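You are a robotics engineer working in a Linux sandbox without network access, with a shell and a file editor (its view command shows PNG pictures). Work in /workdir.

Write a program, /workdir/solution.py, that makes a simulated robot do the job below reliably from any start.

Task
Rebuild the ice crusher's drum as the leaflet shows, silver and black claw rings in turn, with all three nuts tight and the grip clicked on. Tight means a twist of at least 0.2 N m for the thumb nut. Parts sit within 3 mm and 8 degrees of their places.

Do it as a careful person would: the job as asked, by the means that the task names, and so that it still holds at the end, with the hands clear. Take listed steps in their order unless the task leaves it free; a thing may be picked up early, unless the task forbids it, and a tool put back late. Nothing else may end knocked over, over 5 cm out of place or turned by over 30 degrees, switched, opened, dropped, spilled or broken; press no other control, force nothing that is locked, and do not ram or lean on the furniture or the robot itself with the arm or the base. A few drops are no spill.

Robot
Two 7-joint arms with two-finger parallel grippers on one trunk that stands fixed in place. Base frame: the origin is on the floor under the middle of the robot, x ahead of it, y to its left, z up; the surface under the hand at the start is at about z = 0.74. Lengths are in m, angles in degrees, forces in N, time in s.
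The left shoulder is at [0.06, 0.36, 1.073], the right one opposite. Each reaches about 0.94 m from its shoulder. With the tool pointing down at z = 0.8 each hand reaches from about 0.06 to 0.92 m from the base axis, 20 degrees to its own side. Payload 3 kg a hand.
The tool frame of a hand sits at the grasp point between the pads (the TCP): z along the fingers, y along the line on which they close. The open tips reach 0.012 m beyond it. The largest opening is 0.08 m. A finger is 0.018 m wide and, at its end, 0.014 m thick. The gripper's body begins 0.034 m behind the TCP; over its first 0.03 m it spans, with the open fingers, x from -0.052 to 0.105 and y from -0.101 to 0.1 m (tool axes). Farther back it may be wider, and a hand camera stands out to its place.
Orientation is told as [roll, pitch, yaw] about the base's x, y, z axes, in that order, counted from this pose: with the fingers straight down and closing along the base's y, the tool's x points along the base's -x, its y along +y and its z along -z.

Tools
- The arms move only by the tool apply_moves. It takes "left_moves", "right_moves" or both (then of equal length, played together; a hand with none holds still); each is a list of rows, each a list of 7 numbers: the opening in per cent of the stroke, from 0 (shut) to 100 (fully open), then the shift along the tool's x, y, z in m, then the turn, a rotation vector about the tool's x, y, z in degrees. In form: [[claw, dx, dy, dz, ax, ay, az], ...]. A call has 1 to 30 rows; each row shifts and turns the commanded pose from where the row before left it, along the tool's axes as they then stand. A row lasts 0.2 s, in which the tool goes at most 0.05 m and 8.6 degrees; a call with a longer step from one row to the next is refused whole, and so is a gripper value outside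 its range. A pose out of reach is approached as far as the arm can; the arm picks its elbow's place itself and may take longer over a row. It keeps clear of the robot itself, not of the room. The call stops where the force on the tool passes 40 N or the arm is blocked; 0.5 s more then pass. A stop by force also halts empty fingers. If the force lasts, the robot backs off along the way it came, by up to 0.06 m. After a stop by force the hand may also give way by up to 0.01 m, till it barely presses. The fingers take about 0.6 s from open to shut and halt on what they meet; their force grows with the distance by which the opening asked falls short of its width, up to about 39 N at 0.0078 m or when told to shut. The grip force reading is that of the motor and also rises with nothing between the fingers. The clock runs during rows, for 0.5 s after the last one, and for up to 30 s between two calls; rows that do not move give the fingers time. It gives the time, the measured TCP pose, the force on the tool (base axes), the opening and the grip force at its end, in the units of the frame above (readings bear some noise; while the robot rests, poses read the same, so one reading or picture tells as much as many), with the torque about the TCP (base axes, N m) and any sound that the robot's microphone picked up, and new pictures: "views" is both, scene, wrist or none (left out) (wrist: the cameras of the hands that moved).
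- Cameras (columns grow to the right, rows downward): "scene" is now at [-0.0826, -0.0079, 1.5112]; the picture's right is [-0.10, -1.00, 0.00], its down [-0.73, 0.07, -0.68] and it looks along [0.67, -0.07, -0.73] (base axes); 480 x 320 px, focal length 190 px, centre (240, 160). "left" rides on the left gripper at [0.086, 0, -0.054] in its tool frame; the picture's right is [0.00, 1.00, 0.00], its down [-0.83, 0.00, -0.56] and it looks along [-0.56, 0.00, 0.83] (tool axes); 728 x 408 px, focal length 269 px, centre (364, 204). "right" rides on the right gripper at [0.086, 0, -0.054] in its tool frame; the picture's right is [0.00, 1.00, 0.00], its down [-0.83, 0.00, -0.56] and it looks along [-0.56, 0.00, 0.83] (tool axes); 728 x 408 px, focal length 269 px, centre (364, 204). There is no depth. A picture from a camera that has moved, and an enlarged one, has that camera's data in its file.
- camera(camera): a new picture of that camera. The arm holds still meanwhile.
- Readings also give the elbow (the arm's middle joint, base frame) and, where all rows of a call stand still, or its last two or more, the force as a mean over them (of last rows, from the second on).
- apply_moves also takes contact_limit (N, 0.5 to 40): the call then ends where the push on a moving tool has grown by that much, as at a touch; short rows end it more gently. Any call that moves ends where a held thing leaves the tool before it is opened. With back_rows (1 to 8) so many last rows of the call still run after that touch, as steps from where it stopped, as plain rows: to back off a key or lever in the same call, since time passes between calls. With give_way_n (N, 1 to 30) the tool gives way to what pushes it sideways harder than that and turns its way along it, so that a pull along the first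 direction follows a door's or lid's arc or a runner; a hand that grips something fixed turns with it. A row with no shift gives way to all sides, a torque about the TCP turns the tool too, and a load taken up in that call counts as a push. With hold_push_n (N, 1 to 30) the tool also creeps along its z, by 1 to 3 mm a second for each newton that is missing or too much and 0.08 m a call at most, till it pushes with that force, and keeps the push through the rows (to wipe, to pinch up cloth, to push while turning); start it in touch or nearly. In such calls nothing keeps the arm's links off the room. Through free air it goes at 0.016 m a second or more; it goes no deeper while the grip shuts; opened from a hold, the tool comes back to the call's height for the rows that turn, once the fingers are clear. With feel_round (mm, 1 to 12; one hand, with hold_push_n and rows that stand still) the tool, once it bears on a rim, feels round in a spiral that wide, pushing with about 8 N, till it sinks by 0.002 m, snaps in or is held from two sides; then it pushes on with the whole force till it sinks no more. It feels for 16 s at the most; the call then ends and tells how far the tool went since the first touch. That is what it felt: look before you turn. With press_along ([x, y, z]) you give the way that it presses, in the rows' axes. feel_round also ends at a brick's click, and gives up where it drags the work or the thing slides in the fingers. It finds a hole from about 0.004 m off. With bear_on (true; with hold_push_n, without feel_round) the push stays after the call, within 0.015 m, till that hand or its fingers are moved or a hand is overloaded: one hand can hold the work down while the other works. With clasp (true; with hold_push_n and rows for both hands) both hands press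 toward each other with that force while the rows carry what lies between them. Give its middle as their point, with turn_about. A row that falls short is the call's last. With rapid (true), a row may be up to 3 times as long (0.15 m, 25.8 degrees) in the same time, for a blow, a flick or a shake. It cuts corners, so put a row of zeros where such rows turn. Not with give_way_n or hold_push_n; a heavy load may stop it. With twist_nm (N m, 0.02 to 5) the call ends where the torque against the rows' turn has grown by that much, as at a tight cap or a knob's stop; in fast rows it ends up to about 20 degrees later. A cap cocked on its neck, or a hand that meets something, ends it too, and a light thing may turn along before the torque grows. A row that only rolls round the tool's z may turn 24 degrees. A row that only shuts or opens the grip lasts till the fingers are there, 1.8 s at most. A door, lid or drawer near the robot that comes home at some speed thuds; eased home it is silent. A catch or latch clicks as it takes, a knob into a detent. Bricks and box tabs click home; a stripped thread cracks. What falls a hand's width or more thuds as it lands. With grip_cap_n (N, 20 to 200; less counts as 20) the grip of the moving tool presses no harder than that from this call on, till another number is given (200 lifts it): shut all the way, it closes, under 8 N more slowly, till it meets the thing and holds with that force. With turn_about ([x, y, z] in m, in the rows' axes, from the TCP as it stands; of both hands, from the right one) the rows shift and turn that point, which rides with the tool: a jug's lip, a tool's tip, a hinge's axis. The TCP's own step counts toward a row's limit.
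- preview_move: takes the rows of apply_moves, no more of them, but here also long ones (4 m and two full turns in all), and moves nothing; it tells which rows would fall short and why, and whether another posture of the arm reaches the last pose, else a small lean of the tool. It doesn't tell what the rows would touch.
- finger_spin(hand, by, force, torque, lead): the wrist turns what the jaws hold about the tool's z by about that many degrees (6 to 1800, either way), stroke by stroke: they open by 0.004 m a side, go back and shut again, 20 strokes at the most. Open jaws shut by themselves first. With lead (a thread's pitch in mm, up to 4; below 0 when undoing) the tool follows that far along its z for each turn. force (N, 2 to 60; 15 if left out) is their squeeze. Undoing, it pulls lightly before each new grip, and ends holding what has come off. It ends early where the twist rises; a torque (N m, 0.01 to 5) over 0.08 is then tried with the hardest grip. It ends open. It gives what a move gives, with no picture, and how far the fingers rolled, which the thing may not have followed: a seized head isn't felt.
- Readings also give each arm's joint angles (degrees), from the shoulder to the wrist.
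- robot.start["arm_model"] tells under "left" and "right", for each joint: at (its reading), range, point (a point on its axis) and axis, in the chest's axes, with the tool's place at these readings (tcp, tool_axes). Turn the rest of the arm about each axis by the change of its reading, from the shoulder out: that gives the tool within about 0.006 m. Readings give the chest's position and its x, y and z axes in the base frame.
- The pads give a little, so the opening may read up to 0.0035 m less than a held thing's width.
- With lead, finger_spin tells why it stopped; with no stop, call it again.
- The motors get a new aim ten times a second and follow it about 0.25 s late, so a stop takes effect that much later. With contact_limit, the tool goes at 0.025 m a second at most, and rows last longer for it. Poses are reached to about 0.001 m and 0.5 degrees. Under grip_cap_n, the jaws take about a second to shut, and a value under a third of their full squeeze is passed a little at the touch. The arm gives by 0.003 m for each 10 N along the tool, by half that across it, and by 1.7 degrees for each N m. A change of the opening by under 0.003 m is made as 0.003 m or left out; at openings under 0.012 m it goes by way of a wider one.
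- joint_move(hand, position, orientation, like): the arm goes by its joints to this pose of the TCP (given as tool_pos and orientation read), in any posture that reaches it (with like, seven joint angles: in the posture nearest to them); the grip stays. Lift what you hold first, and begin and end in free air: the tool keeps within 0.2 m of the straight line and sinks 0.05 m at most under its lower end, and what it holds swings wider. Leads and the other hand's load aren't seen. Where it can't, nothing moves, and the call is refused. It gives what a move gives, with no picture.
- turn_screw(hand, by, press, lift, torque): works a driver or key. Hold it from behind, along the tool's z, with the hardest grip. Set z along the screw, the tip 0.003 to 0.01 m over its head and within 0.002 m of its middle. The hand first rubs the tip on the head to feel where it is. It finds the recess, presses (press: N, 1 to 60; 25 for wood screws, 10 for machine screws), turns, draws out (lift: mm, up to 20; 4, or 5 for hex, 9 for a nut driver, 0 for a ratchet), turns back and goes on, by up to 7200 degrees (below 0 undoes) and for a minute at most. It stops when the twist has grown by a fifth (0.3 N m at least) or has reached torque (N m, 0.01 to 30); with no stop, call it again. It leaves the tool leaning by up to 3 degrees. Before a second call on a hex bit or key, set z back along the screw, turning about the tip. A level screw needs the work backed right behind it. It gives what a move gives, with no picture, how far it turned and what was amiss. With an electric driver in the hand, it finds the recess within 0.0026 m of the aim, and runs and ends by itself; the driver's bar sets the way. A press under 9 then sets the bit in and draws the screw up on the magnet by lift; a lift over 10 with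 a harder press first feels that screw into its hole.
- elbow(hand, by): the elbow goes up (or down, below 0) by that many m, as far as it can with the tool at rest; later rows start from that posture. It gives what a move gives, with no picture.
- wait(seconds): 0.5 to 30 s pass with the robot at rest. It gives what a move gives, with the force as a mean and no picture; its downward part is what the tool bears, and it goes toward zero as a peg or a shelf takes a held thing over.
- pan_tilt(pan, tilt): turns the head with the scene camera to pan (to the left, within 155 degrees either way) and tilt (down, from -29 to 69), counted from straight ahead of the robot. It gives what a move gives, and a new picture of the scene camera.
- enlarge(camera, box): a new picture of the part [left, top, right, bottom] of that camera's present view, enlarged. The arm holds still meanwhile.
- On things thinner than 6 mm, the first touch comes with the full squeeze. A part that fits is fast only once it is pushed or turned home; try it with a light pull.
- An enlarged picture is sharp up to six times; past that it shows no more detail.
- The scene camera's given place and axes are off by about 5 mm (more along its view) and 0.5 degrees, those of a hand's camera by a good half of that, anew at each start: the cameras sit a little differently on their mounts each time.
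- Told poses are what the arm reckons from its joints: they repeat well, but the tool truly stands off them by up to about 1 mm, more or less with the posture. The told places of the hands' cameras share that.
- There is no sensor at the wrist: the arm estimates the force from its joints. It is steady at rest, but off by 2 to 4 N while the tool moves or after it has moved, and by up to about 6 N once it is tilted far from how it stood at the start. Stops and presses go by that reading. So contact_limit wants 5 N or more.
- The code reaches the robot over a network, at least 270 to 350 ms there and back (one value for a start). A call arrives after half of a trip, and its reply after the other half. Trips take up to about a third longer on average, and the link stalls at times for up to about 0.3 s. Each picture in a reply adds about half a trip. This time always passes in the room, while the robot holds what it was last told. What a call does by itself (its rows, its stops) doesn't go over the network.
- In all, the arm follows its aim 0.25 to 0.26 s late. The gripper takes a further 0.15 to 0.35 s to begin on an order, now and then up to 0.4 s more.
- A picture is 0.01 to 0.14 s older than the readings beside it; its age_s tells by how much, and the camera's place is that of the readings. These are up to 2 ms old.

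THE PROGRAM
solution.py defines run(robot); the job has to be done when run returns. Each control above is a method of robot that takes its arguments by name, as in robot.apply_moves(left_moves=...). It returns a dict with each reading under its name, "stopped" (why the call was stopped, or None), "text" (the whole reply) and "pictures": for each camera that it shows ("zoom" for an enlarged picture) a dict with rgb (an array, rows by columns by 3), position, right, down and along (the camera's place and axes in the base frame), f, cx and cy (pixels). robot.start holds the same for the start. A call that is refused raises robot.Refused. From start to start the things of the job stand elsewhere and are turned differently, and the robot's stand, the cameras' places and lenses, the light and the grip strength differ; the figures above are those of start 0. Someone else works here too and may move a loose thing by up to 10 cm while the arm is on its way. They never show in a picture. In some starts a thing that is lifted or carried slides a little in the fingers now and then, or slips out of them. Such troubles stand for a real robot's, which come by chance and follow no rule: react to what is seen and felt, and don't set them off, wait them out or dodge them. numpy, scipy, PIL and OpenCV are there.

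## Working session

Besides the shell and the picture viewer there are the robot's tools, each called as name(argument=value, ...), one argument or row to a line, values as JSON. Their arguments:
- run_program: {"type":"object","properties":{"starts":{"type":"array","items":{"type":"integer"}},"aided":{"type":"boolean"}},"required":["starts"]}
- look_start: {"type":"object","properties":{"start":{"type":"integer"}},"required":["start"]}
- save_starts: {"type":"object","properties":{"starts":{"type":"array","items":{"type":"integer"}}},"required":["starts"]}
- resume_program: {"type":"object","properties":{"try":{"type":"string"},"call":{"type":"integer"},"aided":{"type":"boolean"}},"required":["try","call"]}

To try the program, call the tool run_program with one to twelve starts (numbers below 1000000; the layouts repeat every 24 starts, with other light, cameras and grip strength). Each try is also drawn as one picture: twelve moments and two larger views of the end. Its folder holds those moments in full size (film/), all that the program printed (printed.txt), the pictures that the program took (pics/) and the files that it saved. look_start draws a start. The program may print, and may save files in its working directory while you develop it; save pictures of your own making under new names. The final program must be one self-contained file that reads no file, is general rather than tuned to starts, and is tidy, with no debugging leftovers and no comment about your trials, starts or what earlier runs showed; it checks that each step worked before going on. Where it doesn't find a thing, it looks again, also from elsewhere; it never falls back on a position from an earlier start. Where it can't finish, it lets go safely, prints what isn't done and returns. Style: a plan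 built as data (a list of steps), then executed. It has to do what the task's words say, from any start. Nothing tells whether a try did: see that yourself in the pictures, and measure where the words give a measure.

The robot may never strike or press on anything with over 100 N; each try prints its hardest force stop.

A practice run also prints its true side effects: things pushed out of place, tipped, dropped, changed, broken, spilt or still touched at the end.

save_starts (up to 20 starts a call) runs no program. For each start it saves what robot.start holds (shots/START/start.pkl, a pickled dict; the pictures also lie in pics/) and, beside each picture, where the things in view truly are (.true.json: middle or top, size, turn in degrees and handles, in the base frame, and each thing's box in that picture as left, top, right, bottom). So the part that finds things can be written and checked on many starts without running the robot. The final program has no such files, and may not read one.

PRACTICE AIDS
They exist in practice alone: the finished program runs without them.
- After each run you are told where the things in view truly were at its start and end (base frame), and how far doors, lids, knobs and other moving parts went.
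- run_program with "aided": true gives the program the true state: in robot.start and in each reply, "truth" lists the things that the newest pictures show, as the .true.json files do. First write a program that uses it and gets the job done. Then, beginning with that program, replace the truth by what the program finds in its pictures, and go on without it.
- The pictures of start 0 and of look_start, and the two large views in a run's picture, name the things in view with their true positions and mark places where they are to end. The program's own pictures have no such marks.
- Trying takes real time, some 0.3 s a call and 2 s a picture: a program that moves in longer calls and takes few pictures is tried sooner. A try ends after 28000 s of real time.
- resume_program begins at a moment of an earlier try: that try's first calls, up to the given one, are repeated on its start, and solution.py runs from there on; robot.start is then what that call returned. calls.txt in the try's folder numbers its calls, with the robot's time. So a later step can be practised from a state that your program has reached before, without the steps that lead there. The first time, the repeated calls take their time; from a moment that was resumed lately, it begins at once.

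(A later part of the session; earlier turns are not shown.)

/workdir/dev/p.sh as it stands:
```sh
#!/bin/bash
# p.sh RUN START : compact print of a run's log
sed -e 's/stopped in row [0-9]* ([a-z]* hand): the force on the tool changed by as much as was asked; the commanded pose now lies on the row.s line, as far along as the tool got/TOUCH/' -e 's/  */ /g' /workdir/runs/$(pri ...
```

run_program(
  starts=[2,4,5,6,7,8],
  aided=true,
)

```text
start 2: the program ran to its end; ended at 5921 s after 2437 calls; force stops 1, the hardest at 44 N; side effects: drum claws was dropped, not set down; drum claws was dropped, not set down; drum crank was dropped, not set down; drum claws was dropped, not set down; drum comb was dropped, not set down; picture: runs/028_start2/film.png
truly, at the start (base frame, m): silver claw ring middle [0.548, 0.38, 0.759], turned 154.0 degrees; comb piece middle [0.52, -0.175, 0.76], turned 120.0 degrees; black claw ring middle [0.668, 0.255, 0.759], turned -73.0 degrees; comb piece middle [0.582, -0.073, 0.759], turned -94.0 degrees; silver claw ring middle [0.793, 0.393, 0.759], turned -120.0 degrees; comb piece middle [0.651, -0.148, 0.759], turned 9.0 degrees; black claw ring middle [0.549, 0.272, 0.759], turned -83.0 degrees; comb piece middle [0.681, -0.227, 0.759], turned 81.0 degrees; silver claw ring middle [0.77, 0.255, 0.759], turned -22.0 degrees; comb piece middle [0.772, -0.159, 0.759], turned -86.0 degrees; black claw ring middle [0.668, 0.355, 0.759], turned -5.0 degrees; comb piece middle [0.774, -0.231, 0.759], turned -93.0 degrees; top plate middle [0.763, -0.079, 0.757], turned -90.0 degrees; brass bush middle [0.596, -0.239, 0.763], turned -158.0 degrees; crank arm middle [0.504, 0.172, 0.765], turned 18.0 degrees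; thumb nut middle [0.452, -0.012, 0.746], turned -102.0 degrees
truly, at the end (base frame, m): silver claw ring middle [0.708, 0.064, 0.801], turned 31.0 degrees; comb piece middle [0.706, 0.028, 0.829], turned -90.0 degrees; black claw ring middle [0.707, 0.064, 0.787], turned -31.0 degrees; comb piece middle [0.707, 0.028, 0.815], turned -90.0 degrees; silver claw ring middle [0.708, 0.064, 0.829], turned -150.0 degrees; comb piece middle [0.707, 0.028, 0.773], turned -90.0 degrees; black claw ring middle [0.708, 0.064, 0.815], turned -90.0 degrees; comb piece middle [0.707, 0.028, 0.843], turned -90.0 degrees; silver claw ring middle [0.708, 0.064, 0.773], turned -91.0 degrees; comb piece middle [0.706, 0.028, 0.787], turned -90.0 degrees; black claw ring middle [0.708, 0.064, 0.843], turned -151.0 degrees; comb piece middle [0.707, 0.028, 0.801], turned -90.0 degrees; top plate middle [0.708, 0.046, 0.855], turned -91.0 degrees; brass bush middle [0.707, 0.065, 0.862], turned -156.0 degrees; crank arm middle [0.319, 0.329, 0.75], turned -35.0 degrees; thumb nut middle [0.737, 0.017, 0.866], turned 89.0 degrees
utiny crank [319. 328. 748.] tilt 90 merit -0.16 -> [319. 328. 748.] tilt 91 score 0.67 ok
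Traceback (most recent call last):
  File "solution.py", line 1080, in find_clutter
    see_through = sum(view.within(view.project(points)) & on_blue(view, view.project(points)) for view, _ in pairs)
  File "solution.py", line 1080, in <genexpr>
    see_through = sum(view.within(view.project(points)) & on_blue(view, view.project(points)) for view, _ in pairs)
                                                          ~~~~~~~^^^^^^^^^^^^^^^^^^^^^^^^^^^^
  File "solution.py", line 1029, in on_blue
    return (np.abs(sample(view.colours, pixels)) < (0.13, 0.13, 0.9)).all(-1)
                   ~~~~~~^^^^^^^^^^^^^^^^^^^^^^
  File "solution.py", line 226, in sample
    values = cv2.remap(image, flat, None, cv2.INTER_LINEAR, borderMode=cv2.BORDER_REPLICATE)
cv2.error: OpenCV(4.12.0) /io/opencv/modules/imgproc/src/imgwarp.cpp:1713: error: (-215:Assertion failed) dst.cols < SHRT_MAX && dst.rows < SHRT_MAX && src.cols < SHRT_MAX && src.rows < SHRT_MAX in function 'remap'


crank: OpenCV(4.12.0) /io/opencv/modules/imgproc/src/imgwarp.cpp:1713: error: (-215:Assertion failed) dst.cols < SHRT_MAX && dst.rows < SHRT_MAX && src.cols < SHRT_MAX && src.rows < SHRT_MAX in function 'remap'

Traceback (most recent call last):
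  File "solution.py", line 1080, in find_clutter
    see_through = sum(view.within(view.project(points)) & on_blue(view, view.project(points)) for view, _ in pairs)
  File "solution.py", line 1080, in <genexpr>
    see_through = sum(view.within(view.project(points)) & on_blue(view, view.project(points)) for view, _ in pairs)
                                                          ~~~~~~~^^^^^^^^^^^^^^^^^^^^^^^^^^^^
  File "solution.py", line 1029, in on_blue
    return (np.abs(sample(view.colours, pixels)) < (0.13, 0.13, 0.9)).all(-1)
                   ~~~~~~^^^^^^^^^^^^^^^^^^^^^^
  File "solution.py", line 226, in sample
    values = cv2.remap(image, flat, None, cv2.INTER_LINEAR, borderMode=cv2.BORDER_REPLICATE)
cv2.error: OpenCV(4.12.0) /io/opencv/modules/imgproc/src/imgwarp.cpp:1713: error: (-215:Assertion failed) dst.cols < SHRT_MAX && dst.rows < SHRT_MAX && src.cols < SHRT_MAX && src.rows < SHRT_MAX in function 'remap'


crank: OpenCV(4.12.0) /io/opencv/modules/imgproc/src/imgwarp.cpp:1713: error: (-215:Assertion failed) dst.cols < SHRT_MAX && dst.rows < SHRT_MAX && src.cols < SHRT_MAX && src.rows < SHRT_MAX in function 'remap'

STOPPED crank failed 8 times

start 4: the program ran to its end; ended at 2331 s after 887 calls; force stops 1, the hardest at 42 N; side effects: drum comb was dropped, not set down; drum plate was dropped, not set down; drum claws was dropped, not set down; drum claws was dropped, not set down; picture: runs/028_start4/film.png
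truly, at the start (base frame, m): silver claw ring middle [0.554, 0.28, 0.759], turned -33.0 degrees; comb piece middle [0.562, -0.259, 0.759], turned -87.0 degrees; black claw ring middle [0.651, 0.09, 0.759], turned 109.0 degrees; comb piece middle [0.564, -0.331, 0.759], turned -94.0 degrees; silver claw ring middle [0.784, 0.301, 0.759], turned 130.0 degrees; comb piece middle [0.464, -0.312, 0.747], turned 55.0 degrees; black claw ring middle [0.524, 0.162, 0.759], turned 63.0 degrees; comb piece middle [0.668, -0.331, 0.759], turned -88.0 degrees; silver claw ring middle [0.78, 0.193, 0.759], turned -99.0 degrees; comb piece middle [0.772, -0.259, 0.759], turned -86.0 degrees; black claw ring middle [0.668, 0.189, 0.759], turned 93.0 degrees; comb piece middle [0.774, -0.331, 0.759], turned -93.0 degrees; top plate middle [0.763, -0.179, 0.757], turned -90.0 degrees; brass bush middle [0.469, -0.086, 0.751], turned -117.0 degrees; crank arm middle [0.513, 0.01, 0.766], turned -133.0 degrees; thumb nut middle [0.584, -0.143, 0.758], turned 3.0 degrees
truly, at the end (base frame, m): silver claw ring middle [0.708, -0.036, 0.801], turned -91.0 degrees; comb piece middle [0.707, -0.072, 0.801], turned -91.0 degrees; black claw ring middle [0.708, -0.036, 0.843], turned 89.0 degrees; comb piece middle [0.707, -0.072, 0.829], turned -91.0 degrees; silver claw ring middle [0.708, -0.036, 0.829], turned -31.0 degrees; comb piece middle [0.707, -0.072, 0.815], turned -91.0 degrees; black claw ring middle [0.708, -0.036, 0.787], turned 95.0 degrees; comb piece middle [0.707, -0.071, 0.843], turned -90.0 degrees; silver claw ring middle [0.707, -0.036, 0.773], turned -91.0 degrees; comb piece middle [0.707, -0.071, 0.787], turned -91.0 degrees; black claw ring middle [0.707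, -0.036, 0.815], turned 150.0 degrees; comb piece middle [0.707, -0.071, 0.773], turned -91.0 degrees; top plate middle [0.707, -0.054, 0.855], turned -91.0 degrees; brass bush middle [0.708, -0.035, 0.862], turned -134.0 degrees; crank arm middle [0.709, 0.003, 0.888], turned -91.0 degrees; thumb nut middle [0.708, -0.036, 0.897], turned 49.0 degrees
-84.  -7.] tilt 0 m0.23
1868s thumb nut: right aside at [621. -33. 767.] spin 15 [  4. -14.] in part [-2. -1. 15.] lean 15 skew 0 w 27 open 39 crowd 0.0 
  inspect 0.86 [623.62 -33.44 751.6   -0.27   0.16  -0.62] 
  inhand 0.76 [ 0.01  0.44  0.2  -0.18 -0.16  1.12] w 26.1
   ! r 1921s [ 540.2 -116.8  767.3] F [ 0.7  0.  -0.7] w 26.1 TOUCH
1924s set down nut [ 542.53 -115.41  752.     -0.      0.      0.  ] tool [ 525.7 -124.2  824.8   -0.3  -15.1   30. ]
1924s thumb nut: right home at [ 543. -115.  766.] spin 75 [-0.  0.] in part [ 0.  0. 14.] lean 0 skew 0 w 27 open 39 crowd 0.0 
  inspect 0.78 [ 542.57 -117.05  751.68   -0.44    0.31    5.02] 
  inhand 0.85 [-1.05 -0.25 -0.16 -0.   -0.57 -0.35] w 25.7
  base 0.71 [707.38 -38.04 765.08  -0.17  -0.26 -90.36]
   ! r 1945s [707.2 -37.4 911.7] F [-0.3 -0.8  1.6] w 25.7 TOUCH
  on post at 132.7
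   spin 2010s [707.7 -35.8 908.2] [-0.24, 0.1, -0.16] fingers rolled: 1060.0 strokes: 7
   spin 2072s [707.5 -35.3 906.3] [-0.22, 0.08, -0.14] fingers rolled: 900.0 strokes: 6
   spin 2097s [707.7 -36.  906.2] [-0.01, 0.03, -0.16] fingers rolled: 135.0 strokes: 3 stopped: the twist at the wrist rose to the torque asked for
   spin 2118s [708.1 -36.3 906. ] [-0.04, 0.13, 0.03] fingers rolled: 200.0 strokes: 2
   spin 2131s [707.9 -36.3 905.9] [-0.08, 0.2, -0.05] fingers rolled: 2.0 strokes: 2 stopped: the twist at the wrist rose to the torque asked for
  check 0.74 [-0.46 -0.17 -1.36 -0.62  0.04 -0.31]
2156s grip: left over at [765.  61. 771.] spin -119 [-13.   7.] in part [0. 7. 4.] lean 105 skew -42 w 22 open 58 crowd 2.7 
  inspect 0.05 [781.56  35.92 765.27 -89.96   1.34  11.81] 
grip: the grip is not where it was seen
survey 2210s [707.67 -37.68 765.26   0.     0.   -90.36] 1 of 1 dark [] 
    NEW grip [-155.   69.   -2.] tilt 91 m0.20
2244s grip: left over at [778. 116. 767.] spin 1 [1. 0.] in part [-0.  3. 20.] lean 90 skew 0 w 40 open 52 crowd 0.0 
  inspect 0.59 [776.42 135.92 763.17  92.34  22.73   2.71] 
  inhand 0.57 [ 0.79  0.67 -0.    0.03  3.4   0.19] w 40.2
  inhand 0.55 [-1.41  0.03  1.47 -0.21 30.08 -0.27] w 40.2
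  inhand 0.62 [-1.66  0.13  0.18 -0.3   0.23 -0.82] w 44.9
  inhand 0.69 [-0.23  0.   -0.63 -0.92 -0.21 -1.91] w 21.1
  base 0.00 [707.67 -37.68 765.26   0.     0.   -90.36]
  base 0.82 [707.68 -38.42 872.19   0.43   0.48 -91.09]
  on post at 118.7
   ! r 2323s [709.1  42.  935.3] F [ 0.8 -0.5  1. ] w 0.0 heard: snap TOUCH
  check 0.86 [-0.7   0.36  0.27 -0.58 -0.33  0.56]
The drum is rebuilt.

start 5: the program ran to its end; ended at 2885 s after 1325 calls; force stops 0; side effects: none; picture: runs/028_start5/film.png
truly, at the start (base frame, m): silver claw ring middle [0.508, 0.395, 0.756], turned -160.0 degrees; comb piece middle [0.562, -0.159, 0.759], turned -87.0 degrees; black claw ring middle [0.668, 0.255, 0.759], turned -73.0 degrees; comb piece middle [0.53, -0.233, 0.759], turned 56.0 degrees; silver claw ring middle [0.77, 0.355, 0.759], turned -56.0 degrees; comb piece middle [0.677, -0.247, 0.759], turned -92.0 degrees; black claw ring middle [0.578, 0.237, 0.759], turned 178.0 degrees; comb piece middle [0.49, -0.059, 0.747], turned 12.0 degrees; silver claw ring middle [0.77, 0.255, 0.759], turned -22.0 degrees; comb piece middle [0.772, -0.159, 0.759], turned -86.0 degrees; black claw ring middle [0.668, 0.355, 0.759], turned -5.0 degrees; comb piece middle [0.774, -0.231, 0.759], turned -93.0 degrees; top plate middle [0.763, -0.079, 0.757], turned -90.0 degrees; brass bush middle [0.488, -0.15, 0.751], turned 49.0 degrees; crank arm middle [0.523, 0.153, 0.767], turned -166.0 degrees; thumb nut middle [0.526, 0.061, 0.758], turned 18.0 degrees
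truly, at the end (base frame, m): silver claw ring middle [0.508, 0.395, 0.756], turned -160.0 degrees; comb piece middle [0.7, 0.045, 0.804], turned 3.0 degrees; black claw ring middle [0.668, 0.255, 0.759], turned -73.0 degrees; comb piece middle [0.53, -0.233, 0.759], turned 56.0 degrees; silver claw ring middle [0.77, 0.355, 0.759], turned -56.0 degrees; comb piece middle [0.677, -0.247, 0.759], turned -92.0 degrees; black claw ring middle [0.708, 0.065, 0.787], turned 150.0 degrees; comb piece middle [0.49, -0.059, 0.747], turned 12.0 degrees; silver claw ring middle [0.708, 0.065, 0.773], turned -91.0 degrees; comb piece middle [0.772, -0.159, 0.759], turned -86.0 degrees; black claw ring middle [0.668, 0.355, 0.759], turned -5.0 degrees; comb piece middle [0.708, 0.029, 0.773], turned -89.0 degrees; top plate middle [0.763, -0.078, 0.757], turned -90.0 degrees; brass bush middle [0.488, -0.15, 0.751], turned 49.0 degrees; crank arm middle [0.523, 0.153, 0.767], turned -166.0 degrees; thumb nut middle [0.526, 0.061, 0.758], turned 18.0 degrees
^^^^^^^^^^^^^^^^^^^
  File "solution.py", line 1029, in on_blue
    return (np.abs(sample(view.colours, pixels)) < (0.13, 0.13, 0.9)).all(-1)
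                   ~~~~~~^^^^^^^^^^^^^^^^^^^^^^
  File "solution.py", line 226, in sample
    values = cv2.remap(image, flat, None, cv2.INTER_LINEAR, borderMode=cv2.BORDER_REPLICATE)
cv2.error: OpenCV(4.12.0) /io/opencv/modules/imgproc/src/imgwarp.cpp:1713: error: (-215:Assertion failed) dst.cols < SHRT_MAX && dst.rows < SHRT_MAX && src.cols < SHRT_MAX && src.rows < SHRT_MAX in function 'remap'


comb 2: OpenCV(4.12.0) /io/opencv/modules/imgproc/src/imgwarp.cpp:1713: error: (-215:Assertion failed) dst.cols < SHRT_MAX && dst.rows < SHRT_MAX && src.cols < SHRT_MAX && src.rows < SHRT_MAX in function 'remap'

  base 0.68 [708.21  65.66 765.12  -0.05  -0.18 -89.76]
  check 0.22 [ 1.52 -0.26 77.94 -1.07 12.5   1.1 ]
  base 0.72 [708.16  65.48 765.16  -0.08  -0.15 -89.7 ]
  check 0.24 [-0.53  0.07 87.57  0.28 17.59  1.32]
  base 0.72 [708.15  65.83 765.4   -0.08  -0.21 -89.89]
  check 0.18 [  1.73   0.41  62.71  -0.19 -21.     0.17]
  scrutiny comb [818.   7. 765.] tilt 61 merit -0.86 -> [826.  15. 752.] tilt 119 score 0.35 NO
  scrutiny comb [ 552. -277.  778.] tilt 89 merit -1.02 -> [ 556. -271.  766.] tilt 92 score 0.28 NO
Traceback (most recent call last):
  File "solution.py", line 1080, in find_clutter
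    see_through = sum(view.within(view.project(points)) & on_blue(view, view.project(points)) for view, _ in pairs)
  File "solution.py", line 1080, in <genexpr>
    see_through = sum(view.within(view.project(points)) & on_blue(view, view.project(points)) for view, _ in pairs)
                                                          ~~~~~~~^^^^^^^^^^^^^^^^^^^^^^^^^^^^
  File "solution.py", line 1029, in on_blue
    return (np.abs(sample(view.colours, pixels)) < (0.13, 0.13, 0.9)).all(-1)
                   ~~~~~~^^^^^^^^^^^^^^^^^^^^^^
  File "solution.py", line 226, in sample
    values = cv2.remap(image, flat, None, cv2.INTER_LINEAR, borderMode=cv2.BORDER_REPLICATE)
cv2.error: OpenCV(4.12.0) /io/opencv/modules/imgproc/src/imgwarp.cpp:1713: error: (-215:Assertion failed) dst.cols < SHRT_MAX && dst.rows < SHRT_MAX && src.cols < SHRT_MAX && src.rows < SHRT_MAX in function 'remap'


comb 2: OpenCV(4.12.0) /io/opencv/modules/imgproc/src/imgwarp.cpp:1713: error: (-215:Assertion failed) dst.cols < SHRT_MAX && dst.rows < SHRT_MAX && src.cols < SHRT_MAX && src.rows < SHRT_MAX in function 'remap'

STOPPED comb 2 failed 8 times

start 6: the program ran to its end; ended at 5572 s after 2590 calls; force stops 1, the hardest at 45 N; side effects: drum plate was dropped, not set down; drum bush was dropped, not set down; drum comb was dropped, not set down; drum claws was dropped, not set down; drum claws was dropped, not set down; drum claws was dropped, not set down; picture: runs/028_start6/film.png
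truly, at the start (base frame, m): silver claw ring middle [0.554, 0.258, 0.759], turned -74.0 degrees; comb piece middle [0.529, -0.261, 0.759], turned -93.0 degrees; black claw ring middle [0.668, 0.155, 0.759], turned -73.0 degrees; comb piece middle [0.564, -0.331, 0.759], turned -94.0 degrees; silver claw ring middle [0.764, 0.284, 0.759], turned -20.0 degrees; comb piece middle [0.668, -0.259, 0.759], turned -92.0 degrees; black claw ring middle [0.527, 0.138, 0.759], turned -7.0 degrees; comb piece middle [0.668, -0.331, 0.759], turned -88.0 degrees; silver claw ring middle [0.77, 0.155, 0.759], turned -22.0 degrees; comb piece middle [0.772, -0.259, 0.759], turned -86.0 degrees; black claw ring middle [0.668, 0.255, 0.759], turned -5.0 degrees; comb piece middle [0.776, -0.363, 0.759], turned 168.0 degrees; top plate middle [0.763, -0.179, 0.757], turned -90.0 degrees; brass bush middle [0.553, -0.21, 0.763], turned -175.0 degrees; crank arm middle [0.727, 0.064, 0.767], turned -177.0 degrees; thumb nut middle [0.511, -0.05, 0.753], turned -110.0 degrees
truly, at the end (base frame, m): silver claw ring middle [0.709, -0.035, 0.801], turned -94.0 degrees; comb piece middle [0.708, -0.07, 0.815], turned -90.0 degrees; black claw ring middle [0.709, -0.035, 0.787], turned -91.0 degrees; comb piece middle [0.709, -0.071, 0.801], turned -90.0 degrees; silver claw ring middle [0.709, -0.034, 0.829], turned -151.0 degrees; comb piece middle [0.71, -0.071, 0.787], turned -90.0 degrees; black claw ring middle [0.709, -0.034, 0.815], turned 29.0 degrees; comb piece middle [0.708, -0.07, 0.829], turned -89.0 degrees; silver claw ring middle [0.709, -0.034, 0.773], turned -30.0 degrees; comb piece middle [0.709, -0.071, 0.773], turned -90.0 degrees; black claw ring middle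 [0.709, -0.034, 0.843], turned -150.0 degrees; comb piece middle [0.708, -0.07, 0.843], turned -90.0 degrees; top plate middle [0.708, -0.052, 0.855], turned -89.0 degrees; brass bush middle [0.708, -0.034, 0.861], turned 107.0 degrees; crank arm middle [0.727, 0.064, 0.767], turned -177.0 degrees; thumb nut middle [0.51, -0.05, 0.753], turned -109.0 degrees
encv/modules/imgproc/src/imgwarp.cpp:1713: error: (-215:Assertion failed) dst.cols < SHRT_MAX && dst.rows < SHRT_MAX && src.cols < SHRT_MAX && src.rows < SHRT_MAX in function 'remap'

  base 0.64 [708.66 -32.19 766.26   0.1   -0.05 -89.69]
  check 0.26 [-0.06  0.97 -1.48  8.66 -1.02 -1.18]
  base 0.60 [708.94 -32.12 765.27  -0.07   0.04 -89.45]
  check 0.23 [-0.04  0.19  8.74  8.24  0.94  0.66]
  base 0.62 [709.09 -31.84 765.83   0.03  -0.05 -89.63]
  check 0.14 [ 0.95 -0.73 -2.39 -3.01 -6.61 -1.07]
  scrutiny nut [846.  22. 762.] tilt 95 merit -0.75 -> [846.  22. 762.] tilt 92 score 0.30 NO
  scrutiny nut [637. 566. 772.] tilt 57 merit -1.26 -> [635. 567. 777.] tilt 41 score 0.24 NO
  scrutiny nut [578. 544. 751.] tilt 19 merit -1.33 -> [572. 544. 750.] tilt 62 score 0.21 NO
  scrutiny nut [ 552. -664.  755.] tilt 90 merit -1.35 -> [ 552. -664.  757.] tilt 90 score 0.23 NO
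  scrutiny nut [757.  -5. 783.] tilt 90 merit -1.38 -> [762. -11. 785.] tilt 90 score 0.21 NO
  scrutiny nut [461. 445. 755.] tilt 90 merit -1.41 -> [466. 445. 757.] tilt 89 score 0.31 NO
  scrutiny nut [738.   1. 772.] tilt 43 merit -1.43 -> [736.   1. 773.] tilt 54 score 0.29 NO
  scrutiny nut [749. -17. 789.] tilt 91 merit -1.44 -> [750. -18. 789.] tilt 89 score 0.22 NO
Traceback (most recent call last):
  File "solution.py", line 1080, in find_clutter
    see_through = sum(view.within(view.project(points)) & on_blue(view, view.project(points)) for view, _ in pairs)
  File "solution.py", line 1080, in <genexpr>
    see_through = sum(view.within(view.project(points)) & on_blue(view, view.project(points)) for view, _ in pairs)
                                                          ~~~~~~~^^^^^^^^^^^^^^^^^^^^^^^^^^^^
  File "solution.py", line 1029, in on_blue
    return (np.abs(sample(view.colours, pixels)) < (0.13, 0.13, 0.9)).all(-1)
                   ~~~~~~^^^^^^^^^^^^^^^^^^^^^^
  File "solution.py", line 226, in sample
    values = cv2.remap(image, flat, None, cv2.INTER_LINEAR, borderMode=cv2.BORDER_REPLICATE)
cv2.error: OpenCV(4.12.0) /io/opencv/modules/imgproc/src/imgwarp.cpp:1713: error: (-215:Assertion failed) dst.cols < SHRT_MAX && dst.rows < SHRT_MAX && src.cols < SHRT_MAX && src.rows < SHRT_MAX in function 'remap'


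second rod nut: OpenCV(4.12.0) /io/opencv/modules/imgproc/src/imgwarp.cpp:1713: error: (-215:Assertion failed) dst.cols < SHRT_MAX && dst.rows < SHRT_MAX && src.cols < SHRT_MAX && src.rows < SHRT_MAX in function 'remap'

STOPPED second rod nut failed 8 times

start 7: the program ran to its end; ended at 1110 s after 544 calls; force stops 0; side effects: none; picture: runs/028_start7/film.png
truly, at the start (base frame, m): silver claw ring middle [0.599, 0.218, 0.759], turned 158.0 degrees; comb piece middle [0.568, -0.103, 0.759], turned -62.0 degrees; black claw ring middle [0.718, 0.105, 0.759], turned -73.0 degrees; comb piece middle [0.53, -0.38, 0.747], turned 96.0 degrees; silver claw ring middle [0.873, 0.222, 0.758], turned 163.0 degrees; comb piece middle [0.512, -0.279, 0.747], turned 8.0 degrees; black claw ring middle [0.625, 0.081, 0.759], turned 99.0 degrees; comb piece middle [0.643, -0.391, 0.759], turned 62.0 degrees; silver claw ring middle [0.82, 0.105, 0.759], turned -22.0 degrees; comb piece middle [0.822, -0.309, 0.759], turned -86.0 degrees; black claw ring middle [0.718, 0.205, 0.759], turned -5.0 degrees; comb piece middle [0.759, -0.414, 0.759], turned 85.0 degrees; top plate middle [0.813, -0.229, 0.757], turned -90.0 degrees; brass bush middle [0.65, -0.174, 0.763], turned 10.0 degrees; crank arm middle [0.639, -0.013, 0.767], turned -29.0 degrees; thumb nut middle [0.69, -0.294, 0.758], turned -71.0 degrees
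truly, at the end (base frame, m): silver claw ring middle [0.758, -0.085, 0.773], turned 146.0 degrees; comb piece middle [0.811, -0.101, 0.776], turned 108.0 degrees; black claw ring middle [0.718, 0.105, 0.759], turned -73.0 degrees; comb piece middle [0.53, -0.38, 0.747], turned 96.0 degrees; silver claw ring middle [0.873, 0.222, 0.758], turned 163.0 degrees; comb piece middle [0.712, -0.205, 0.768], turned 161.0 degrees; black claw ring middle [0.758, -0.085, 0.787], turned 92.0 degrees; comb piece middle [0.643, -0.391, 0.759], turned 62.0 degrees; silver claw ring middle [0.82, 0.105, 0.759], turned -22.0 degrees; comb piece middle [0.759, -0.121, 0.773], turned -90.0 degrees; black claw ring middle [0.718, 0.205, 0.759], turned -5.0 degrees; comb piece middle [0.759, -0.414, 0.759], turned 85.0 degrees; top plate middle [0.813, -0.229, 0.757], turned -90.0 degrees; brass bush middle [0.65, -0.174, 0.763], turned 10.0 degrees; crank arm middle [0.639, -0.013, 0.767], turned -29.0 degrees; thumb nut middle [0.69, -0.294, 0.758], turned -71.0 degrees
ring [-166. -132.   -6.] tilt 0 m0.28
318s black ring 2: right home at [626.  80. 771.] spin 70 [ 0. -0.] in part [ 0.  0. 18.] lean 0 skew 0 w 26 open 38 crowd 0.0 
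  inspect 0.83 [627.26  79.35 750.63  -0.01   0.18  39.65] shade -2.09
  inhand 0.86 [ 0.56  0.15  1.   -0.07  0.09  0.09] w 23.8
  base 0.81 [759.23 -85.69 764.79  -0.11  -0.2  -89.83]
  on post at 86.3
  check 0.72 [-0.61  0.09 -0.48  0.02  0.28 -2.48]
373s comb 2: right home at [ 598. -100.  766.] spin 28 [0. 0.] in part [ 0. 27. 14.] lean 0 skew 0 w 16 open 28 crowd 0.0 
  inspect 0.89 [ 573.99 -113.24  751.42   -0.38   -0.14  -61.52] 
DROP comb 2 [ -2. -18. 162.]
   ! r 392s [ 768.8 -128.9  954.9] F [-1.5  0.  -0.4] w 28.4 heard: thud
comb 2: let fall
  base 0.75 [759.3  -85.2  764.52  -0.06  -0.05 -89.98]
  check 0.28 [ -0.3    0.1   75.54  -1.82 -13.17   2.01]
  base 0.79 [758.92 -85.59 764.37  -0.15  -0.18 -89.83]
  check 0.33 [  1.3    0.39  67.41   2.49 -14.58   0.08]
  base 0.76 [759.47 -84.69 764.69  -0.06   0.11 -89.88]
  check 0.30 [-0.38  0.84 66.41  1.46  3.66  1.6 ]
  scrutiny comb [ 812. -101.  775.] tilt 29 merit -0.04 -> [ 813. -102.  775.] tilt 29 score 0.93 ok
survey 621s [759.6  -84.91 764.59   0.     0.   -89.88] 16 of 16 dark [-2.2 -1.9 -0.5 -0.4] 
    NEW comb [16. 53. 12.] tilt 29 m0.51 STRAY
621s comb 2: NO CHOICE
621s comb 2: NO CHOICE
comb 2: there is no way to take the comb
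survey 702s [759.6  -84.91 764.59   0.     0.   -89.88] 16 of 16 dark [-2.2 -1.9 -0.4 -0.3]
702s comb 2: NO CHOICE
702s comb 2: NO CHOICE
comb 2: there is no way to take the comb
survey 774s [759.6  -84.91 764.59   0.     0.   -89.88] 16 of 16 dark [-2.1 -1.9 -0.5 -0.4]
774s comb 2: NO CHOICE
774s comb 2: NO CHOICE
comb 2: there is no way to take the comb
survey 849s [759.6  -84.91 764.59   0.     0.   -89.88] 16 of 16 dark [-2.2 -1.9 -0.5 -0.3]
849s comb 2: NO CHOICE
849s comb 2: NO CHOICE
comb 2: there is no way to take the comb
survey 924s [759.6  -84.91 764.59   0.     0.   -89.88] 16 of 16 dark [-2.2 -1.9 -0.5 -0.3]
924s comb 2: NO CHOICE
924s comb 2: NO CHOICE
comb 2: there is no way to take the comb
survey 1000s [759.6  -84.91 764.59   0.     0.   -89.88] 16 of 16 dark [-2.2 -1.9 -0.5 -0.4]
1000s comb 2: NO CHOICE
1000s comb 2: NO CHOICE
comb 2: there is no way to take the comb
survey 1075s [759.6  -84.91 764.59   0.     0.   -89.88] 16 of 16 dark [-2.2 -2.  -0.4 -0.3]
1075s comb 2: NO CHOICE
1075s comb 2: NO CHOICE
comb 2: there is no way to take the comb
STOPPED comb 2 failed 8 times

start 8: the program ran to its end; ended at 2761 s after 1086 calls; force stops 2, the hardest at 46 N; side effects: drum claws was dropped, not set down; drum bush was dropped, not set down; drum claws was dropped, not set down; drum claws was dropped, not set down; drum plate was dropped, not set down; picture: runs/028_start8/film.png
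truly, at the start (base frame, m): silver claw ring middle [0.566, 0.205, 0.759], turned -90.0 degrees; comb piece middle [0.584, -0.225, 0.759], turned -178.0 degrees; black claw ring middle [0.673, 0.065, 0.759], turned 82.0 degrees; comb piece middle [0.454, -0.273, 0.747], turned -29.0 degrees; silver claw ring middle [0.816, 0.23, 0.759], turned 4.0 degrees; comb piece middle [0.454, -0.373, 0.747], turned 26.0 degrees; black claw ring middle [0.554, 0.055, 0.759], turned 121.0 degrees; comb piece middle [0.642, -0.377, 0.759], turned 72.0 degrees; silver claw ring middle [0.77, 0.105, 0.759], turned -22.0 degrees; comb piece middle [0.775, -0.21, 0.759], turned -73.0 degrees; black claw ring middle [0.673, 0.241, 0.759], turned -31.0 degrees; comb piece middle [0.745, -0.393, 0.759], turned 176.0 degrees; top plate middle [0.675, -0.219, 0.757], turned -178.0 degrees; brass bush middle [0.619, -0.138, 0.763], turned 169.0 degrees; crank arm middle [0.577, -0.054, 0.767], turned -121.0 degrees; thumb nut middle [0.554, -0.367, 0.758], turned 81.0 degrees
truly, at the end (base frame, m): silver claw ring middle [0.707, -0.086, 0.773], turned -150.0 degrees; comb piece middle [0.707, -0.122, 0.787], turned -90.0 degrees; black claw ring middle [0.707, -0.085, 0.815], turned 89.0 degrees; comb piece middle [0.707, -0.122, 0.801], turned -91.0 degrees; silver claw ring middle [0.707, -0.085, 0.829], turned -31.0 degrees; comb piece middle [0.707, -0.121, 0.773], turned -91.0 degrees; black claw ring middle [0.708, -0.085, 0.787], turned -151.0 degrees; comb piece middle [0.707, -0.121, 0.829], turned -91.0 degrees; silver claw ring middle [0.707, -0.085, 0.801], turned -31.0 degrees; comb piece middle [0.707, -0.121, 0.843], turned -91.0 degrees; black claw ring middle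 [0.708, -0.085, 0.843], turned -153.0 degrees; comb piece middle [0.708, -0.121, 0.815], turned -91.0 degrees; top plate middle [0.708, -0.104, 0.855], turned -91.0 degrees; brass bush middle [0.708, -0.085, 0.862], turned -164.0 degrees; crank arm middle [0.709, -0.046, 0.888], turned -93.0 degrees; thumb nut middle [0.708, -0.085, 0.897], turned 127.0 degrees
54 -2.04 -0.98 -0.84  0.1 ]
2452s grip: left aside at [582. 295. 758.] spin -100 [29. -5.] in part [ 0.  6. 24.] lean 60 skew 0 w 22 open 34 crowd 2.6 
  inspect 0.70 [585.94 318.66 750.92  90.07 -14.3  -10.38] 
  inhand 0.72 [-0.39  0.91 -0.3   2.45 -0.35  1.17] w 21.1
   ! l 2477s [553.6  97.4 769.1] F [-0.5  1.1  0.2] w 21.1 TOUCH
2479s set down grip [553.81 120.13 762.99  90.     0.    -0.4 ] tool [554.1  68.1 821.6   0.   29.9 -90.3]
2479s grip: left over at [554. 108. 768.] spin -90 [0. 0.] in part [ 0.  5. 12.] lean 90 skew 0 w 22 open 34 crowd 0.0 
  inspect 0.79 [553.55 121.05 762.41  89.82   1.47  -0.31] 
  inhand 0.85 [-0.55  0.48  0.01 -0.08  0.1  -0.05] w 20.8
  inhand 0.81 [ 0.    0.07  0.    1.19 -0.08 -0.15] w 20.8
  inhand 0.79 [-0.18  0.09  0.33 -0.23  0.4  -0.19] w 44.5
DROP grip [-2. -2. 55.]
   ! r 2543s [705.3  -3.  973.9] F [ 0.4  1.4 -0.1] w 32.5 heard: thud
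grip: let fall
  base 0.73 [706.25 -82.85 766.01   0.08   0.08 -90.61]
  base 0.75 [705.97 -83.13 872.94  -1.09   0.97 -91.92]
  check 0.24 [ -0.1    2.19   4.92   1.68 -13.9   -1.41]
  base 0.50 [706.86 -84.55 765.67  -0.07  -0.17 -90.49]
  base 0.77 [706.83 -84.55 873.63  -0.39  -0.04 -92.16]
  check 0.13 [ -1.16  -0.23  17.46 -16.19  -0.38  -0.88]
  base 0.72 [707.01 -80.95 766.49   0.2    0.12 -90.63]
  base 0.77 [706.69 -81.67 873.25   0.4    0.67 -92.2 ]
  check 0.26 [-2.08  1.84  3.41 15.94  3.14  0.53]
survey 2613s [706.8  -81.73 765.95   0.     0.   -90.63] 1 of 1 dark []
2646s grip: left over at [718.  22. 773.] spin -96 [-30.   2.] in part [-5. 10. 20.] lean 90 skew -15 w 40 open 58 crowd 0.0 
  inspect 0.65 [737.86  20.56 762.55  90.27   4.1  -80.84] 
2653s grip: left over at [717.  23. 773.] spin -81 [-30.  -5.] in part [-5. 10. 20.] lean 90 skew 0 w 40 open 52 crowd 3.3 
  inspect 0.66 [737.67  20.05 762.66  90.54   4.02 -80.78] 
  inhand 0.59 [-1.89  0.35  0.49  0.57  5.51 -0.08] w 39.8
  inhand 0.54 [  4.31  -0.01   1.22   0.03 -22.89  -0.43] w 39.8
  inhand 0.60 [-0.65 -0.69  1.23 -0.29  0.66 -1.63] w 45.0
  inhand 0.68 [ 0.17 -0.18 -0.51 -0.88  0.63 -1.6 ] w 20.8
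  base 0.45 [706.41 -83.15 766.37  -0.09   0.22 -91.27]
  base 0.78 [706.88 -83.21 871.44  -0.37  -0.75 -92.62]
   ! r 2741s [711.   -4.5 920.1] F [-0.2 -0.2 -0.1] w 20.8 TOUCH
  on post at 125.3
   ! r 2751s [711.4  -2.1 936.8] F [-1.3  0.2  2. ] w 0.0 TOUCH
   ! r 2753s [711.8  -2.5 935.8] F [0.5 0.8 2. ] w 0.0 heard: snap TOUCH
  check 0.81 [ 0.89  0.05  2.19  0.33  0.29 -0.12]
The drum is rebuilt.
```

```bash
cd /workdir; for s in 2 4 6 8; do echo "=== $s"; dev/p.sh 28 $s 170 | grep -E "DROP|NEW|survey|NO CHOICE|shove|scrutiny.*ok|^[a-z].*: |STOP|force|Force" | grep -v -E "OpenCV|cv2.error|let fall" | head -75; done
```

```text
=== 2
survey 54s [708.42 64.8 766.08 0.03 0.04 -89.98] 19 of 19 dark [-2.4 -2.2 -2.1 -0.7 -0.6 -0.3]
DROP black ring 2 [-95. -20. 157.]
survey 262s [708.12 64.55 765.17 0. 0. -89.97] 17 of 17 dark [-2.3 -2.3 -2.1 -0.7 -0.7] 
 NEW ring [-91. -21. -6.] tilt 0 m0.18 
 NEW grip [-100. 39. -2.] tilt 90 m0.12
comb 2: it is not on its seat
DROP black ring 4 [-54. -41. 130.]
survey 543s [707.83 64.34 765.18 0. 0. -89.99] 13 of 13 dark [-2.5 -2.4 -0.6] 
 NEW ring [-58. -46. -0.] tilt 10 m0.03 STRAY
black ring 4: the ring is not where it was seen
survey 626s [707.83 64.34 765.18 0. 0. -89.99] 13 of 13 dark [-2.4 -2.4 -0.6] 
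 NEW ring [-59. -46. 5.] tilt 21 m0.25 STRAY
DROP silver ring 5 [-19. 5. 116.]
 scrutiny ring [791. 249. 759.] tilt 180 merit -0.04 -> [792. 250. 758.] tilt 180 score 0.64 ok
survey 875s [707.69 64.47 765.19 0. 0. -90.04] 11 of 11 dark [-2.4 -0.2] 
 NEW ringS [-185. 83. -6.] tilt 180 m0.22
DROP comb 5 [ -0. 0. 116.]
 ! r 1169s [708.8 63.5 885.4] F [ 0.1 -1.3 5.9] w 15.7 stopped in row 10 (right hand): the force on the tool passed its limit at 44 N (the readings are from after the sto
DROP first rod nut [ 1. 1. 79.]
survey 1261s [707.93 64.14 765.11 0. 0. -90.01] 5 of 5 dark [] 
 NEW nut [108. 9. -7.] tilt 0 m0.12
DROP crank [ 0. 0. 64.]
 scrutiny crank [698. 196. 760.] tilt 90 merit -0.06 -> [698. 197. 762.] tilt 91 score 0.73 ok
survey 1979s [707.73 63.91 765.12 0. 0. -90.52] 3 of 3 dark [] 
 NEW crank [-132. -11. -3.] tilt 91 m0.31
1979s crank: NO CHOICE
1979s crank: left shove at [699. 173. 766.] spin -60 [0. 0.] in part [-50. 4. 35.] lean 0 skew 0 w 80 open 80 crowd 0.0 [-60. 0. 0.]
 scrutiny crank [688. 204. 761.] tilt 90 merit -0.01 -> [687. 204. 762.] tilt 90 score 0.70 ok
survey 2111s [707.73 63.91 765.12 0. 0. -90.52] 3 of 3 dark [] 
 NEW crank [-140. -22. -2.] tilt 90 m0.28
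2111s crank: NO CHOICE
2111s crank: left shove at [694. 180. 766.] spin -60 [-0. -0.] in part [-44. 4. 39.] lean 0 skew 0 w 80 open 80 crowd 0.0 [-60. 0. 0.]
 scrutiny crank [680. 209. 761.] tilt 90 merit -0.11 -> [680. 209. 761.] tilt 90 score 0.66 ok
survey 2243s [707.73 63.91 765.12 0. 0. -90.52] 3 of 3 dark [] 
 NEW crank [-145. -29. -3.] tilt 90 m0.24
2243s crank: NO CHOICE
2243s crank: left shove at [686. 186. 766.] spin -60 [ 0. -0.] in part [-44. 4. 39.] lean 0 skew 0 w 80 open 80 crowd 0.0 [-60. 0. 0.]
survey 2332s [707.73 63.91 765.12 0. 0. -90.52] 3 of 3 dark [] 
 NEW crank [-151. -38. -3.] tilt 89 m0.01
2332s crank: NO CHOICE
2366s crank: left shove at [678. 191. 766.] spin -60 [ 0. -0.] in part [-44. 3. 39.] lean 0 skew 0 w 80 open 80 crowd 0.0 [-60. 0. 0.]
 scrutiny crank [663. 221. 761.] tilt 90 merit -0.06 -> [663. 221. 762.] tilt 91 score 0.68 ok
survey 2466s [707.73 63.91 765.12 0. 0. -90.52] 3 of 3 dark [] 
 NEW crank [-157. -46. -3.] tilt 90 m0.26
2466s crank: NO CHOICE
2466s crank: left shove at [670. 197. 766.] spin -60 [ 0. -0.] in part [-44. 4. 39.] lean 0 skew 0 w 80 open 80 crowd 0.0 [-60. 0. 0.]
 scrutiny crank [654. 227. 761.] tilt 90 merit -0.07 -> [654. 227. 762.] tilt 91 score 0.69 ok
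survey 2604s [707.73 63.91 765.12 0. 0. -90.52] 3 of 3 dark [] 
 NEW crank [-163. -56. -3.] tilt 90 m0.27
2604s crank: NO CHOICE
2604s crank: left shove at [660. 203. 766.] spin -60 [-0. 0.] in part [-44. 4. 39.] lean 0 skew 0 w 80 open 80 crowd 0.0 [-60. 0. 0.]
 scrutiny crank [645. 233. 761.] tilt 90 merit -0.08 -> [645. 234. 761.] tilt 91 score 0.67 ok
survey 2736s [707.73 63.91 765.12 0. 0. -90.52] 3 of 3 dark [] 
 NEW crank [-169. -65. -3.] tilt 90 m0.25
crank: the crank does not come into a fit hold
survey 2809s [707.73 63.91 765.12 0. 0. -90.52] 3 of 3 dark []
2809s crank: NO CHOICE
2843s crank: left shove at [651. 210. 766.] spin -60 [ 0. -0.] in part [-44. 4. 39.] lean 0 skew 0 w 80 open 80 crowd 0.0 [-60. 0. 0.]
 scrutiny crank [637. 239. 761.] tilt 90 merit -0.03 -> [637. 239. 762.] tilt 91 score 0.67 ok
survey 2944s [707.73 63.91 765.12 0. 0. -90.52] 3 of 3 dark [] 
 NEW crank [-174. -72. -3.] tilt 90 m0.25
2944s crank: NO CHOICE
2944s crank: left shove at [722. 305. 766.] spin -30 [-0. -0.] in part [67. -1. -4.] lean 0 skew 0 w 80 open 80 crowd 0.0 [-55. -23. 0.]
survey 3030s [707.73 63.91 765.12 0. 0. -90.52] 3 of 3 dark [] 
 NEW crank [-158. -127. -2.] tilt 90 m0.06
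3030s crank: NO CHOICE
3063s crank: left shove at [639. 219. 766.] spin -60 [0. 0.] in part [13. 0. 36.] lean 0 skew 0 w 0 open 0 crowd 0.0 [-60. 0. 0.]
survey 3124s [707.73 63.91 765.12 0. 0. -90.52] 3 of 3 dark [] 
 NEW crank [-160. -127. -2.] tilt 91 m0.06
3124s crank: NO CHOICE
3158s crank: left shove at [630. 222. 766.] spin -60 [ 0. -0.] in part [ 4. 1. 37.] lean 0 skew 0 w 0 open 0 crowd 0.0 [-60. 0. 0.]
 scrutiny crank [577. 230. 760.] tilt 90 merit -0.02 -> [577. 229. 762.] tilt 90 score 0.69 ok
survey 3259s [707.73 63.91 765.12 0. 0. -90.52] 3 of 3 dark [] 
 NEW crank [-165. -132. -2.] tilt 90 m0.27
3259s crank: NO CHOICE
=== 4
 scrutiny grip [765. 46. 761.] tilt 90 merit -0.00 -> [764. 46. 762.] tilt 90 score 0.54 ok
survey 102s [708.31 -35.69 766.07 0.09 -0. -90.11] 19 of 19 dark [-2.1 -2. -1.9 -0.7 -0.5 -0.5]
DROP black ring 2 [-19. -4. 158.]
survey 306s [708.09 -35.93 765.26 0. 0. -89.94] 17 of 17 dark [-2.2 -2.2 -2.1 -0.7 -0.5] 
 NEW ring [-99. -73. 3.] tilt 18 m0.01
DROP silver ring 3 [-53. -26. 145.]
survey 514s [708.12 -36.02 765.23 0. 0. -89.96] 15 of 15 dark [-2.1 -1.9 -0.9 -0.8] 
 NEW ringS [-64. -29. 5.] tilt 21 m0.09 STRAY
DROP comb 5 [ 41. -27. 116.]
survey 816s [708.14 -36.21 765.24 0. 0. -89.92] 10 of 10 dark [-1.9] 
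 NEW nut [176. -30. -7.] tilt 0 m0.42 
 NEW comb [143. -20. -6.] tilt 0 m0.28
DROP black ring 6 [ 1. -0. 103.]
DROP comb 6 [ -0. -1. 103.]
DROP top plate [80. 35. 91.]
survey 1055s [708.01 -36.31 765.26 0. 0. -89.99] 7 of 7 dark [] 
 NEW top plate [93. 36. 0.] tilt 13 m0.22 STRAY
 ! r 1156s [710.5 -35.3 884.8] F [-1.1 -1.1 5.8] w 16.0 stopped in row 9 (right hand): the force on the tool passed its limit at 42 N (the readings are from after the sto
crank: the crank is not where it was seen
survey 1634s [707.99 -37.31 765.26 0. 0. -90.04] 3 of 3 dark []
DROP thumb nut [ 44. -50. 50.]
survey 1778s [707.47 -37.01 765.26 0. 0. -90.27] 2 of 2 dark [] 
 NEW nut [ 41. -73. -7.] tilt 0 m0.15
1778s thumb nut: NO CHOICE
1778s thumb nut: right shove at [ 634. -113. 772.] spin 30 [ -3. -30.] in part [ -0. -35. 20.] lean 0 skew 0 w 0 open 0 crowd 0.0 [ 0. 60. 0.]
survey 1868s [707.47 -37.01 765.26 0. 0. -90.27] 2 of 2 dark [] 
 NEW nut [ -4. -84. -7.] tilt 0 m0.23
grip: the grip is not where it was seen
survey 2210s [707.67 -37.68 765.26 0. 0. -90.36] 1 of 1 dark [] 
 NEW grip [-155. 69. -2.] tilt 91 m0.20
=== 6
 scrutiny comb [ 777. -359. 761.] tilt 1 merit -0.00 -> [ 777. -359. 761.] tilt 1 score 0.85 ok
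survey 91s [708.31 -32.96 766.25 0.26 0.02 -89.86] 19 of 19 dark [-2.7 -2.2 -2.1 -0.7 -0.7 -0.7]
DROP silver ring 1 [-38. 12. 172.]
 scrutiny ring [720. 6. 775.] tilt 0 merit -0.05 -> [720. 6. 774.] tilt 0 score 0.51 ok
survey 275s [708.41 -33.07 766.29 0.19 -0.14 -89.8 ] 19 of 19 dark [-2.5 -2.2 -2. -0.7 -0.7 -0.5] 
 NEW ringS [-39. 12. 9.] tilt 0 m0.09 STRAY
DROP comb 1 [ 8. 3. 172.]
 scrutiny comb [ 721. -113. 768.] tilt 90 merit -0.11 -> [ 720. -100. 776.] tilt 157 score 0.45 ok
survey 755s [708.56 -32.3 765.78 0. 0. -89.91] 18 of 18 dark [-2.6 -2.2 -2.1 -0.7 -0.7] 
 NEW comb [88. 10. -1.] tilt 155 m0.16 STRAY
DROP black ring 2 [ 0. -2. 159.]
comb 2: it is not on its seat
DROP silver ring 3 [ -1. -1. 144.]
DROP silver ring 5 [ 0. -2. 116.]
DROP comb 6 [117. 26. 104.]
survey 1360s [709.02 -31.88 765.68 0. 0. -89.29] 8 of 8 dark [] 
 NEW comb [150. 28. 1.] tilt 16 m0.06
DROP top plate [36. 15. 91.]
survey 1508s [709.04 -31.67 765.69 0. 0. -89.42] 7 of 7 dark [] 
 NEW top plate [123. -10. -9.] tilt 0 m0.23
DROP bush [ 28. -27. 87.]
 scrutiny bush [ 578. -221. 765.] tilt 90 merit -0.36 -> [ 578. -221. 766.] tilt 90 score 0.87 ok
survey 1954s [709.44 -31.57 765.74 0. 0. -89.52] 6 of 6 dark []
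bush: the hand was stopped on its way: stopped in row 6 (right hand): the held thing left the tool; the commanded pose is now the measured one
survey 2107s [709.23 -31.67 765.74 0. 0. -89.54] 6 of 6 dark [] 
 NEW bush [ 157. -133. -3.] tilt 0 m0.24
 ! r 2175s [711.1 -31.4 884.4] F [-2.2 4.1 7.5] w 16.0 stopped in row 10 (right hand): the force on the tool passed its limit at 45 N (the readings are from after the sto
DROP first rod nut [ 6. -9. 81.]
survey 2262s [709.18 -31.5 765.75 0. 0. -89.47] 5 of 5 dark [] 
 NEW nut [ 373. -191. -20.] tilt 0 m0.12
first rod nut: the hand was stopped on its way: stopped in row 11 (right hand): the held thing left the tool; the commanded pose is now the measured one
survey 2374s [709.23 -31.7 765.76 0. 0. -89.48] 5 of 5 dark [] 
 NEW nut [ 238. -103. -8.] tilt 0 m0.25
DROP second rod nut [ -0. -1. 112.]
STOPPED second rod nut failed 8 times
=== 8
survey 53s [707.05 -83.83 766.09 0.06 0.03 -89.93] 19 of 19 dark [-2.1 -2. -1.7 -0.6 -0.5 -0.4]
DROP silver ring 1 [-61. -30. 172.]
survey 188s [706.95 -83.73 766.25 -0.04 0.18 -89.6 ] 19 of 19 dark [-2.1 -2. -1.7 -0.7 -0.5 -0.4] 
 NEW ringS [-67. -25. 3.] tilt 21 m0.14 STRAY
DROP black ring 2 [-53. -59. 158.]
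survey 384s [707.34 -82.35 766.05 0. 0. -89.89] 17 of 17 dark [-2. -2. -1.8 -0.5 -0.4] 
 NEW ring [-47. -70. 2.] tilt 17 m0.19 STRAY
DROP silver ring 3 [-19. 6. 145.]
survey 594s [707.26 -82.34 766.03 0. 0. -89.88] 15 of 15 dark [-2. -2. -0.8 -0.6] 
 NEW ringS [-74. -6. -3.] tilt 161 m0.03 STRAY
DROP silver ring 5 [ 0. -1. 116.]
 ! l 887s [673.2 240.2 771.5] F [ 0.2 -1. -0.7] w 38.5 stopped in row 7 (left hand): the force on the tool passed its limit at 40 N (the readings are from after the stop)
DROP comb 6 [ -0. 0. 103.]
DROP top plate [10. -1. 89.]
survey 1045s [707.1 -82.1 765.98 0. 0. -90.12] 7 of 7 dark [] 
 NEW top plate [ 80. -41. 7.] tilt 0 m0.02 STRAY
top plate: the top plate is not where it was seen
survey 1121s [707.1 -82.1 765.98 0. 0. -90.12] 7 of 7 dark [] 
 NEW top plate [ 79. -41. 2.] tilt 12 m0.29 STRAY
DROP bush [ 19. -31. 85.]
 scrutiny bush [ 482. -147. 755.] tilt 62 merit -0.06 -> [ 482. -147. 754.] tilt 64 score 0.86 ok
survey 1306s [707.29 -82.03 765.97 0. 0. -90.18] 6 of 6 dark [] 
 NEW bush [ 66. -225. -13.] tilt 64 m0.44 
 NEW nut [ 55. -250. -19.] tilt 5 m0.17
 ! r 1410s [709.3 -83.5 885. ] F [-0.9 0. 7.2] w 15.9 stopped in row 9 (right hand): the force on the tool passed its limit at 46 N (the readings are from after the stop)
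DROP first rod nut [ 2. 1. 80.]
survey 1494s [707.56 -82.36 765.93 0. 0. -89.99] 5 of 5 dark [] 
 NEW nut [ 80. -31. -1.] tilt 45 m0.15 STRAY
1536s first rod nut: NO CHOICE
first rod nut: there is no way to get at the nut
survey 1587s [707.56 -82.36 765.93 0. 0. -89.99] 5 of 5 dark []
1625s first rod nut: NO CHOICE
first rod nut: there is no way to get at the nut
survey 1678s [707.56 -82.36 765.93 0. 0. -89.99] 5 of 5 dark []
DROP grip [-2. -2. 55.]
survey 2613s [706.8 -81.73 765.95 0. 0. -90.63] 1 of 1 dark []
```

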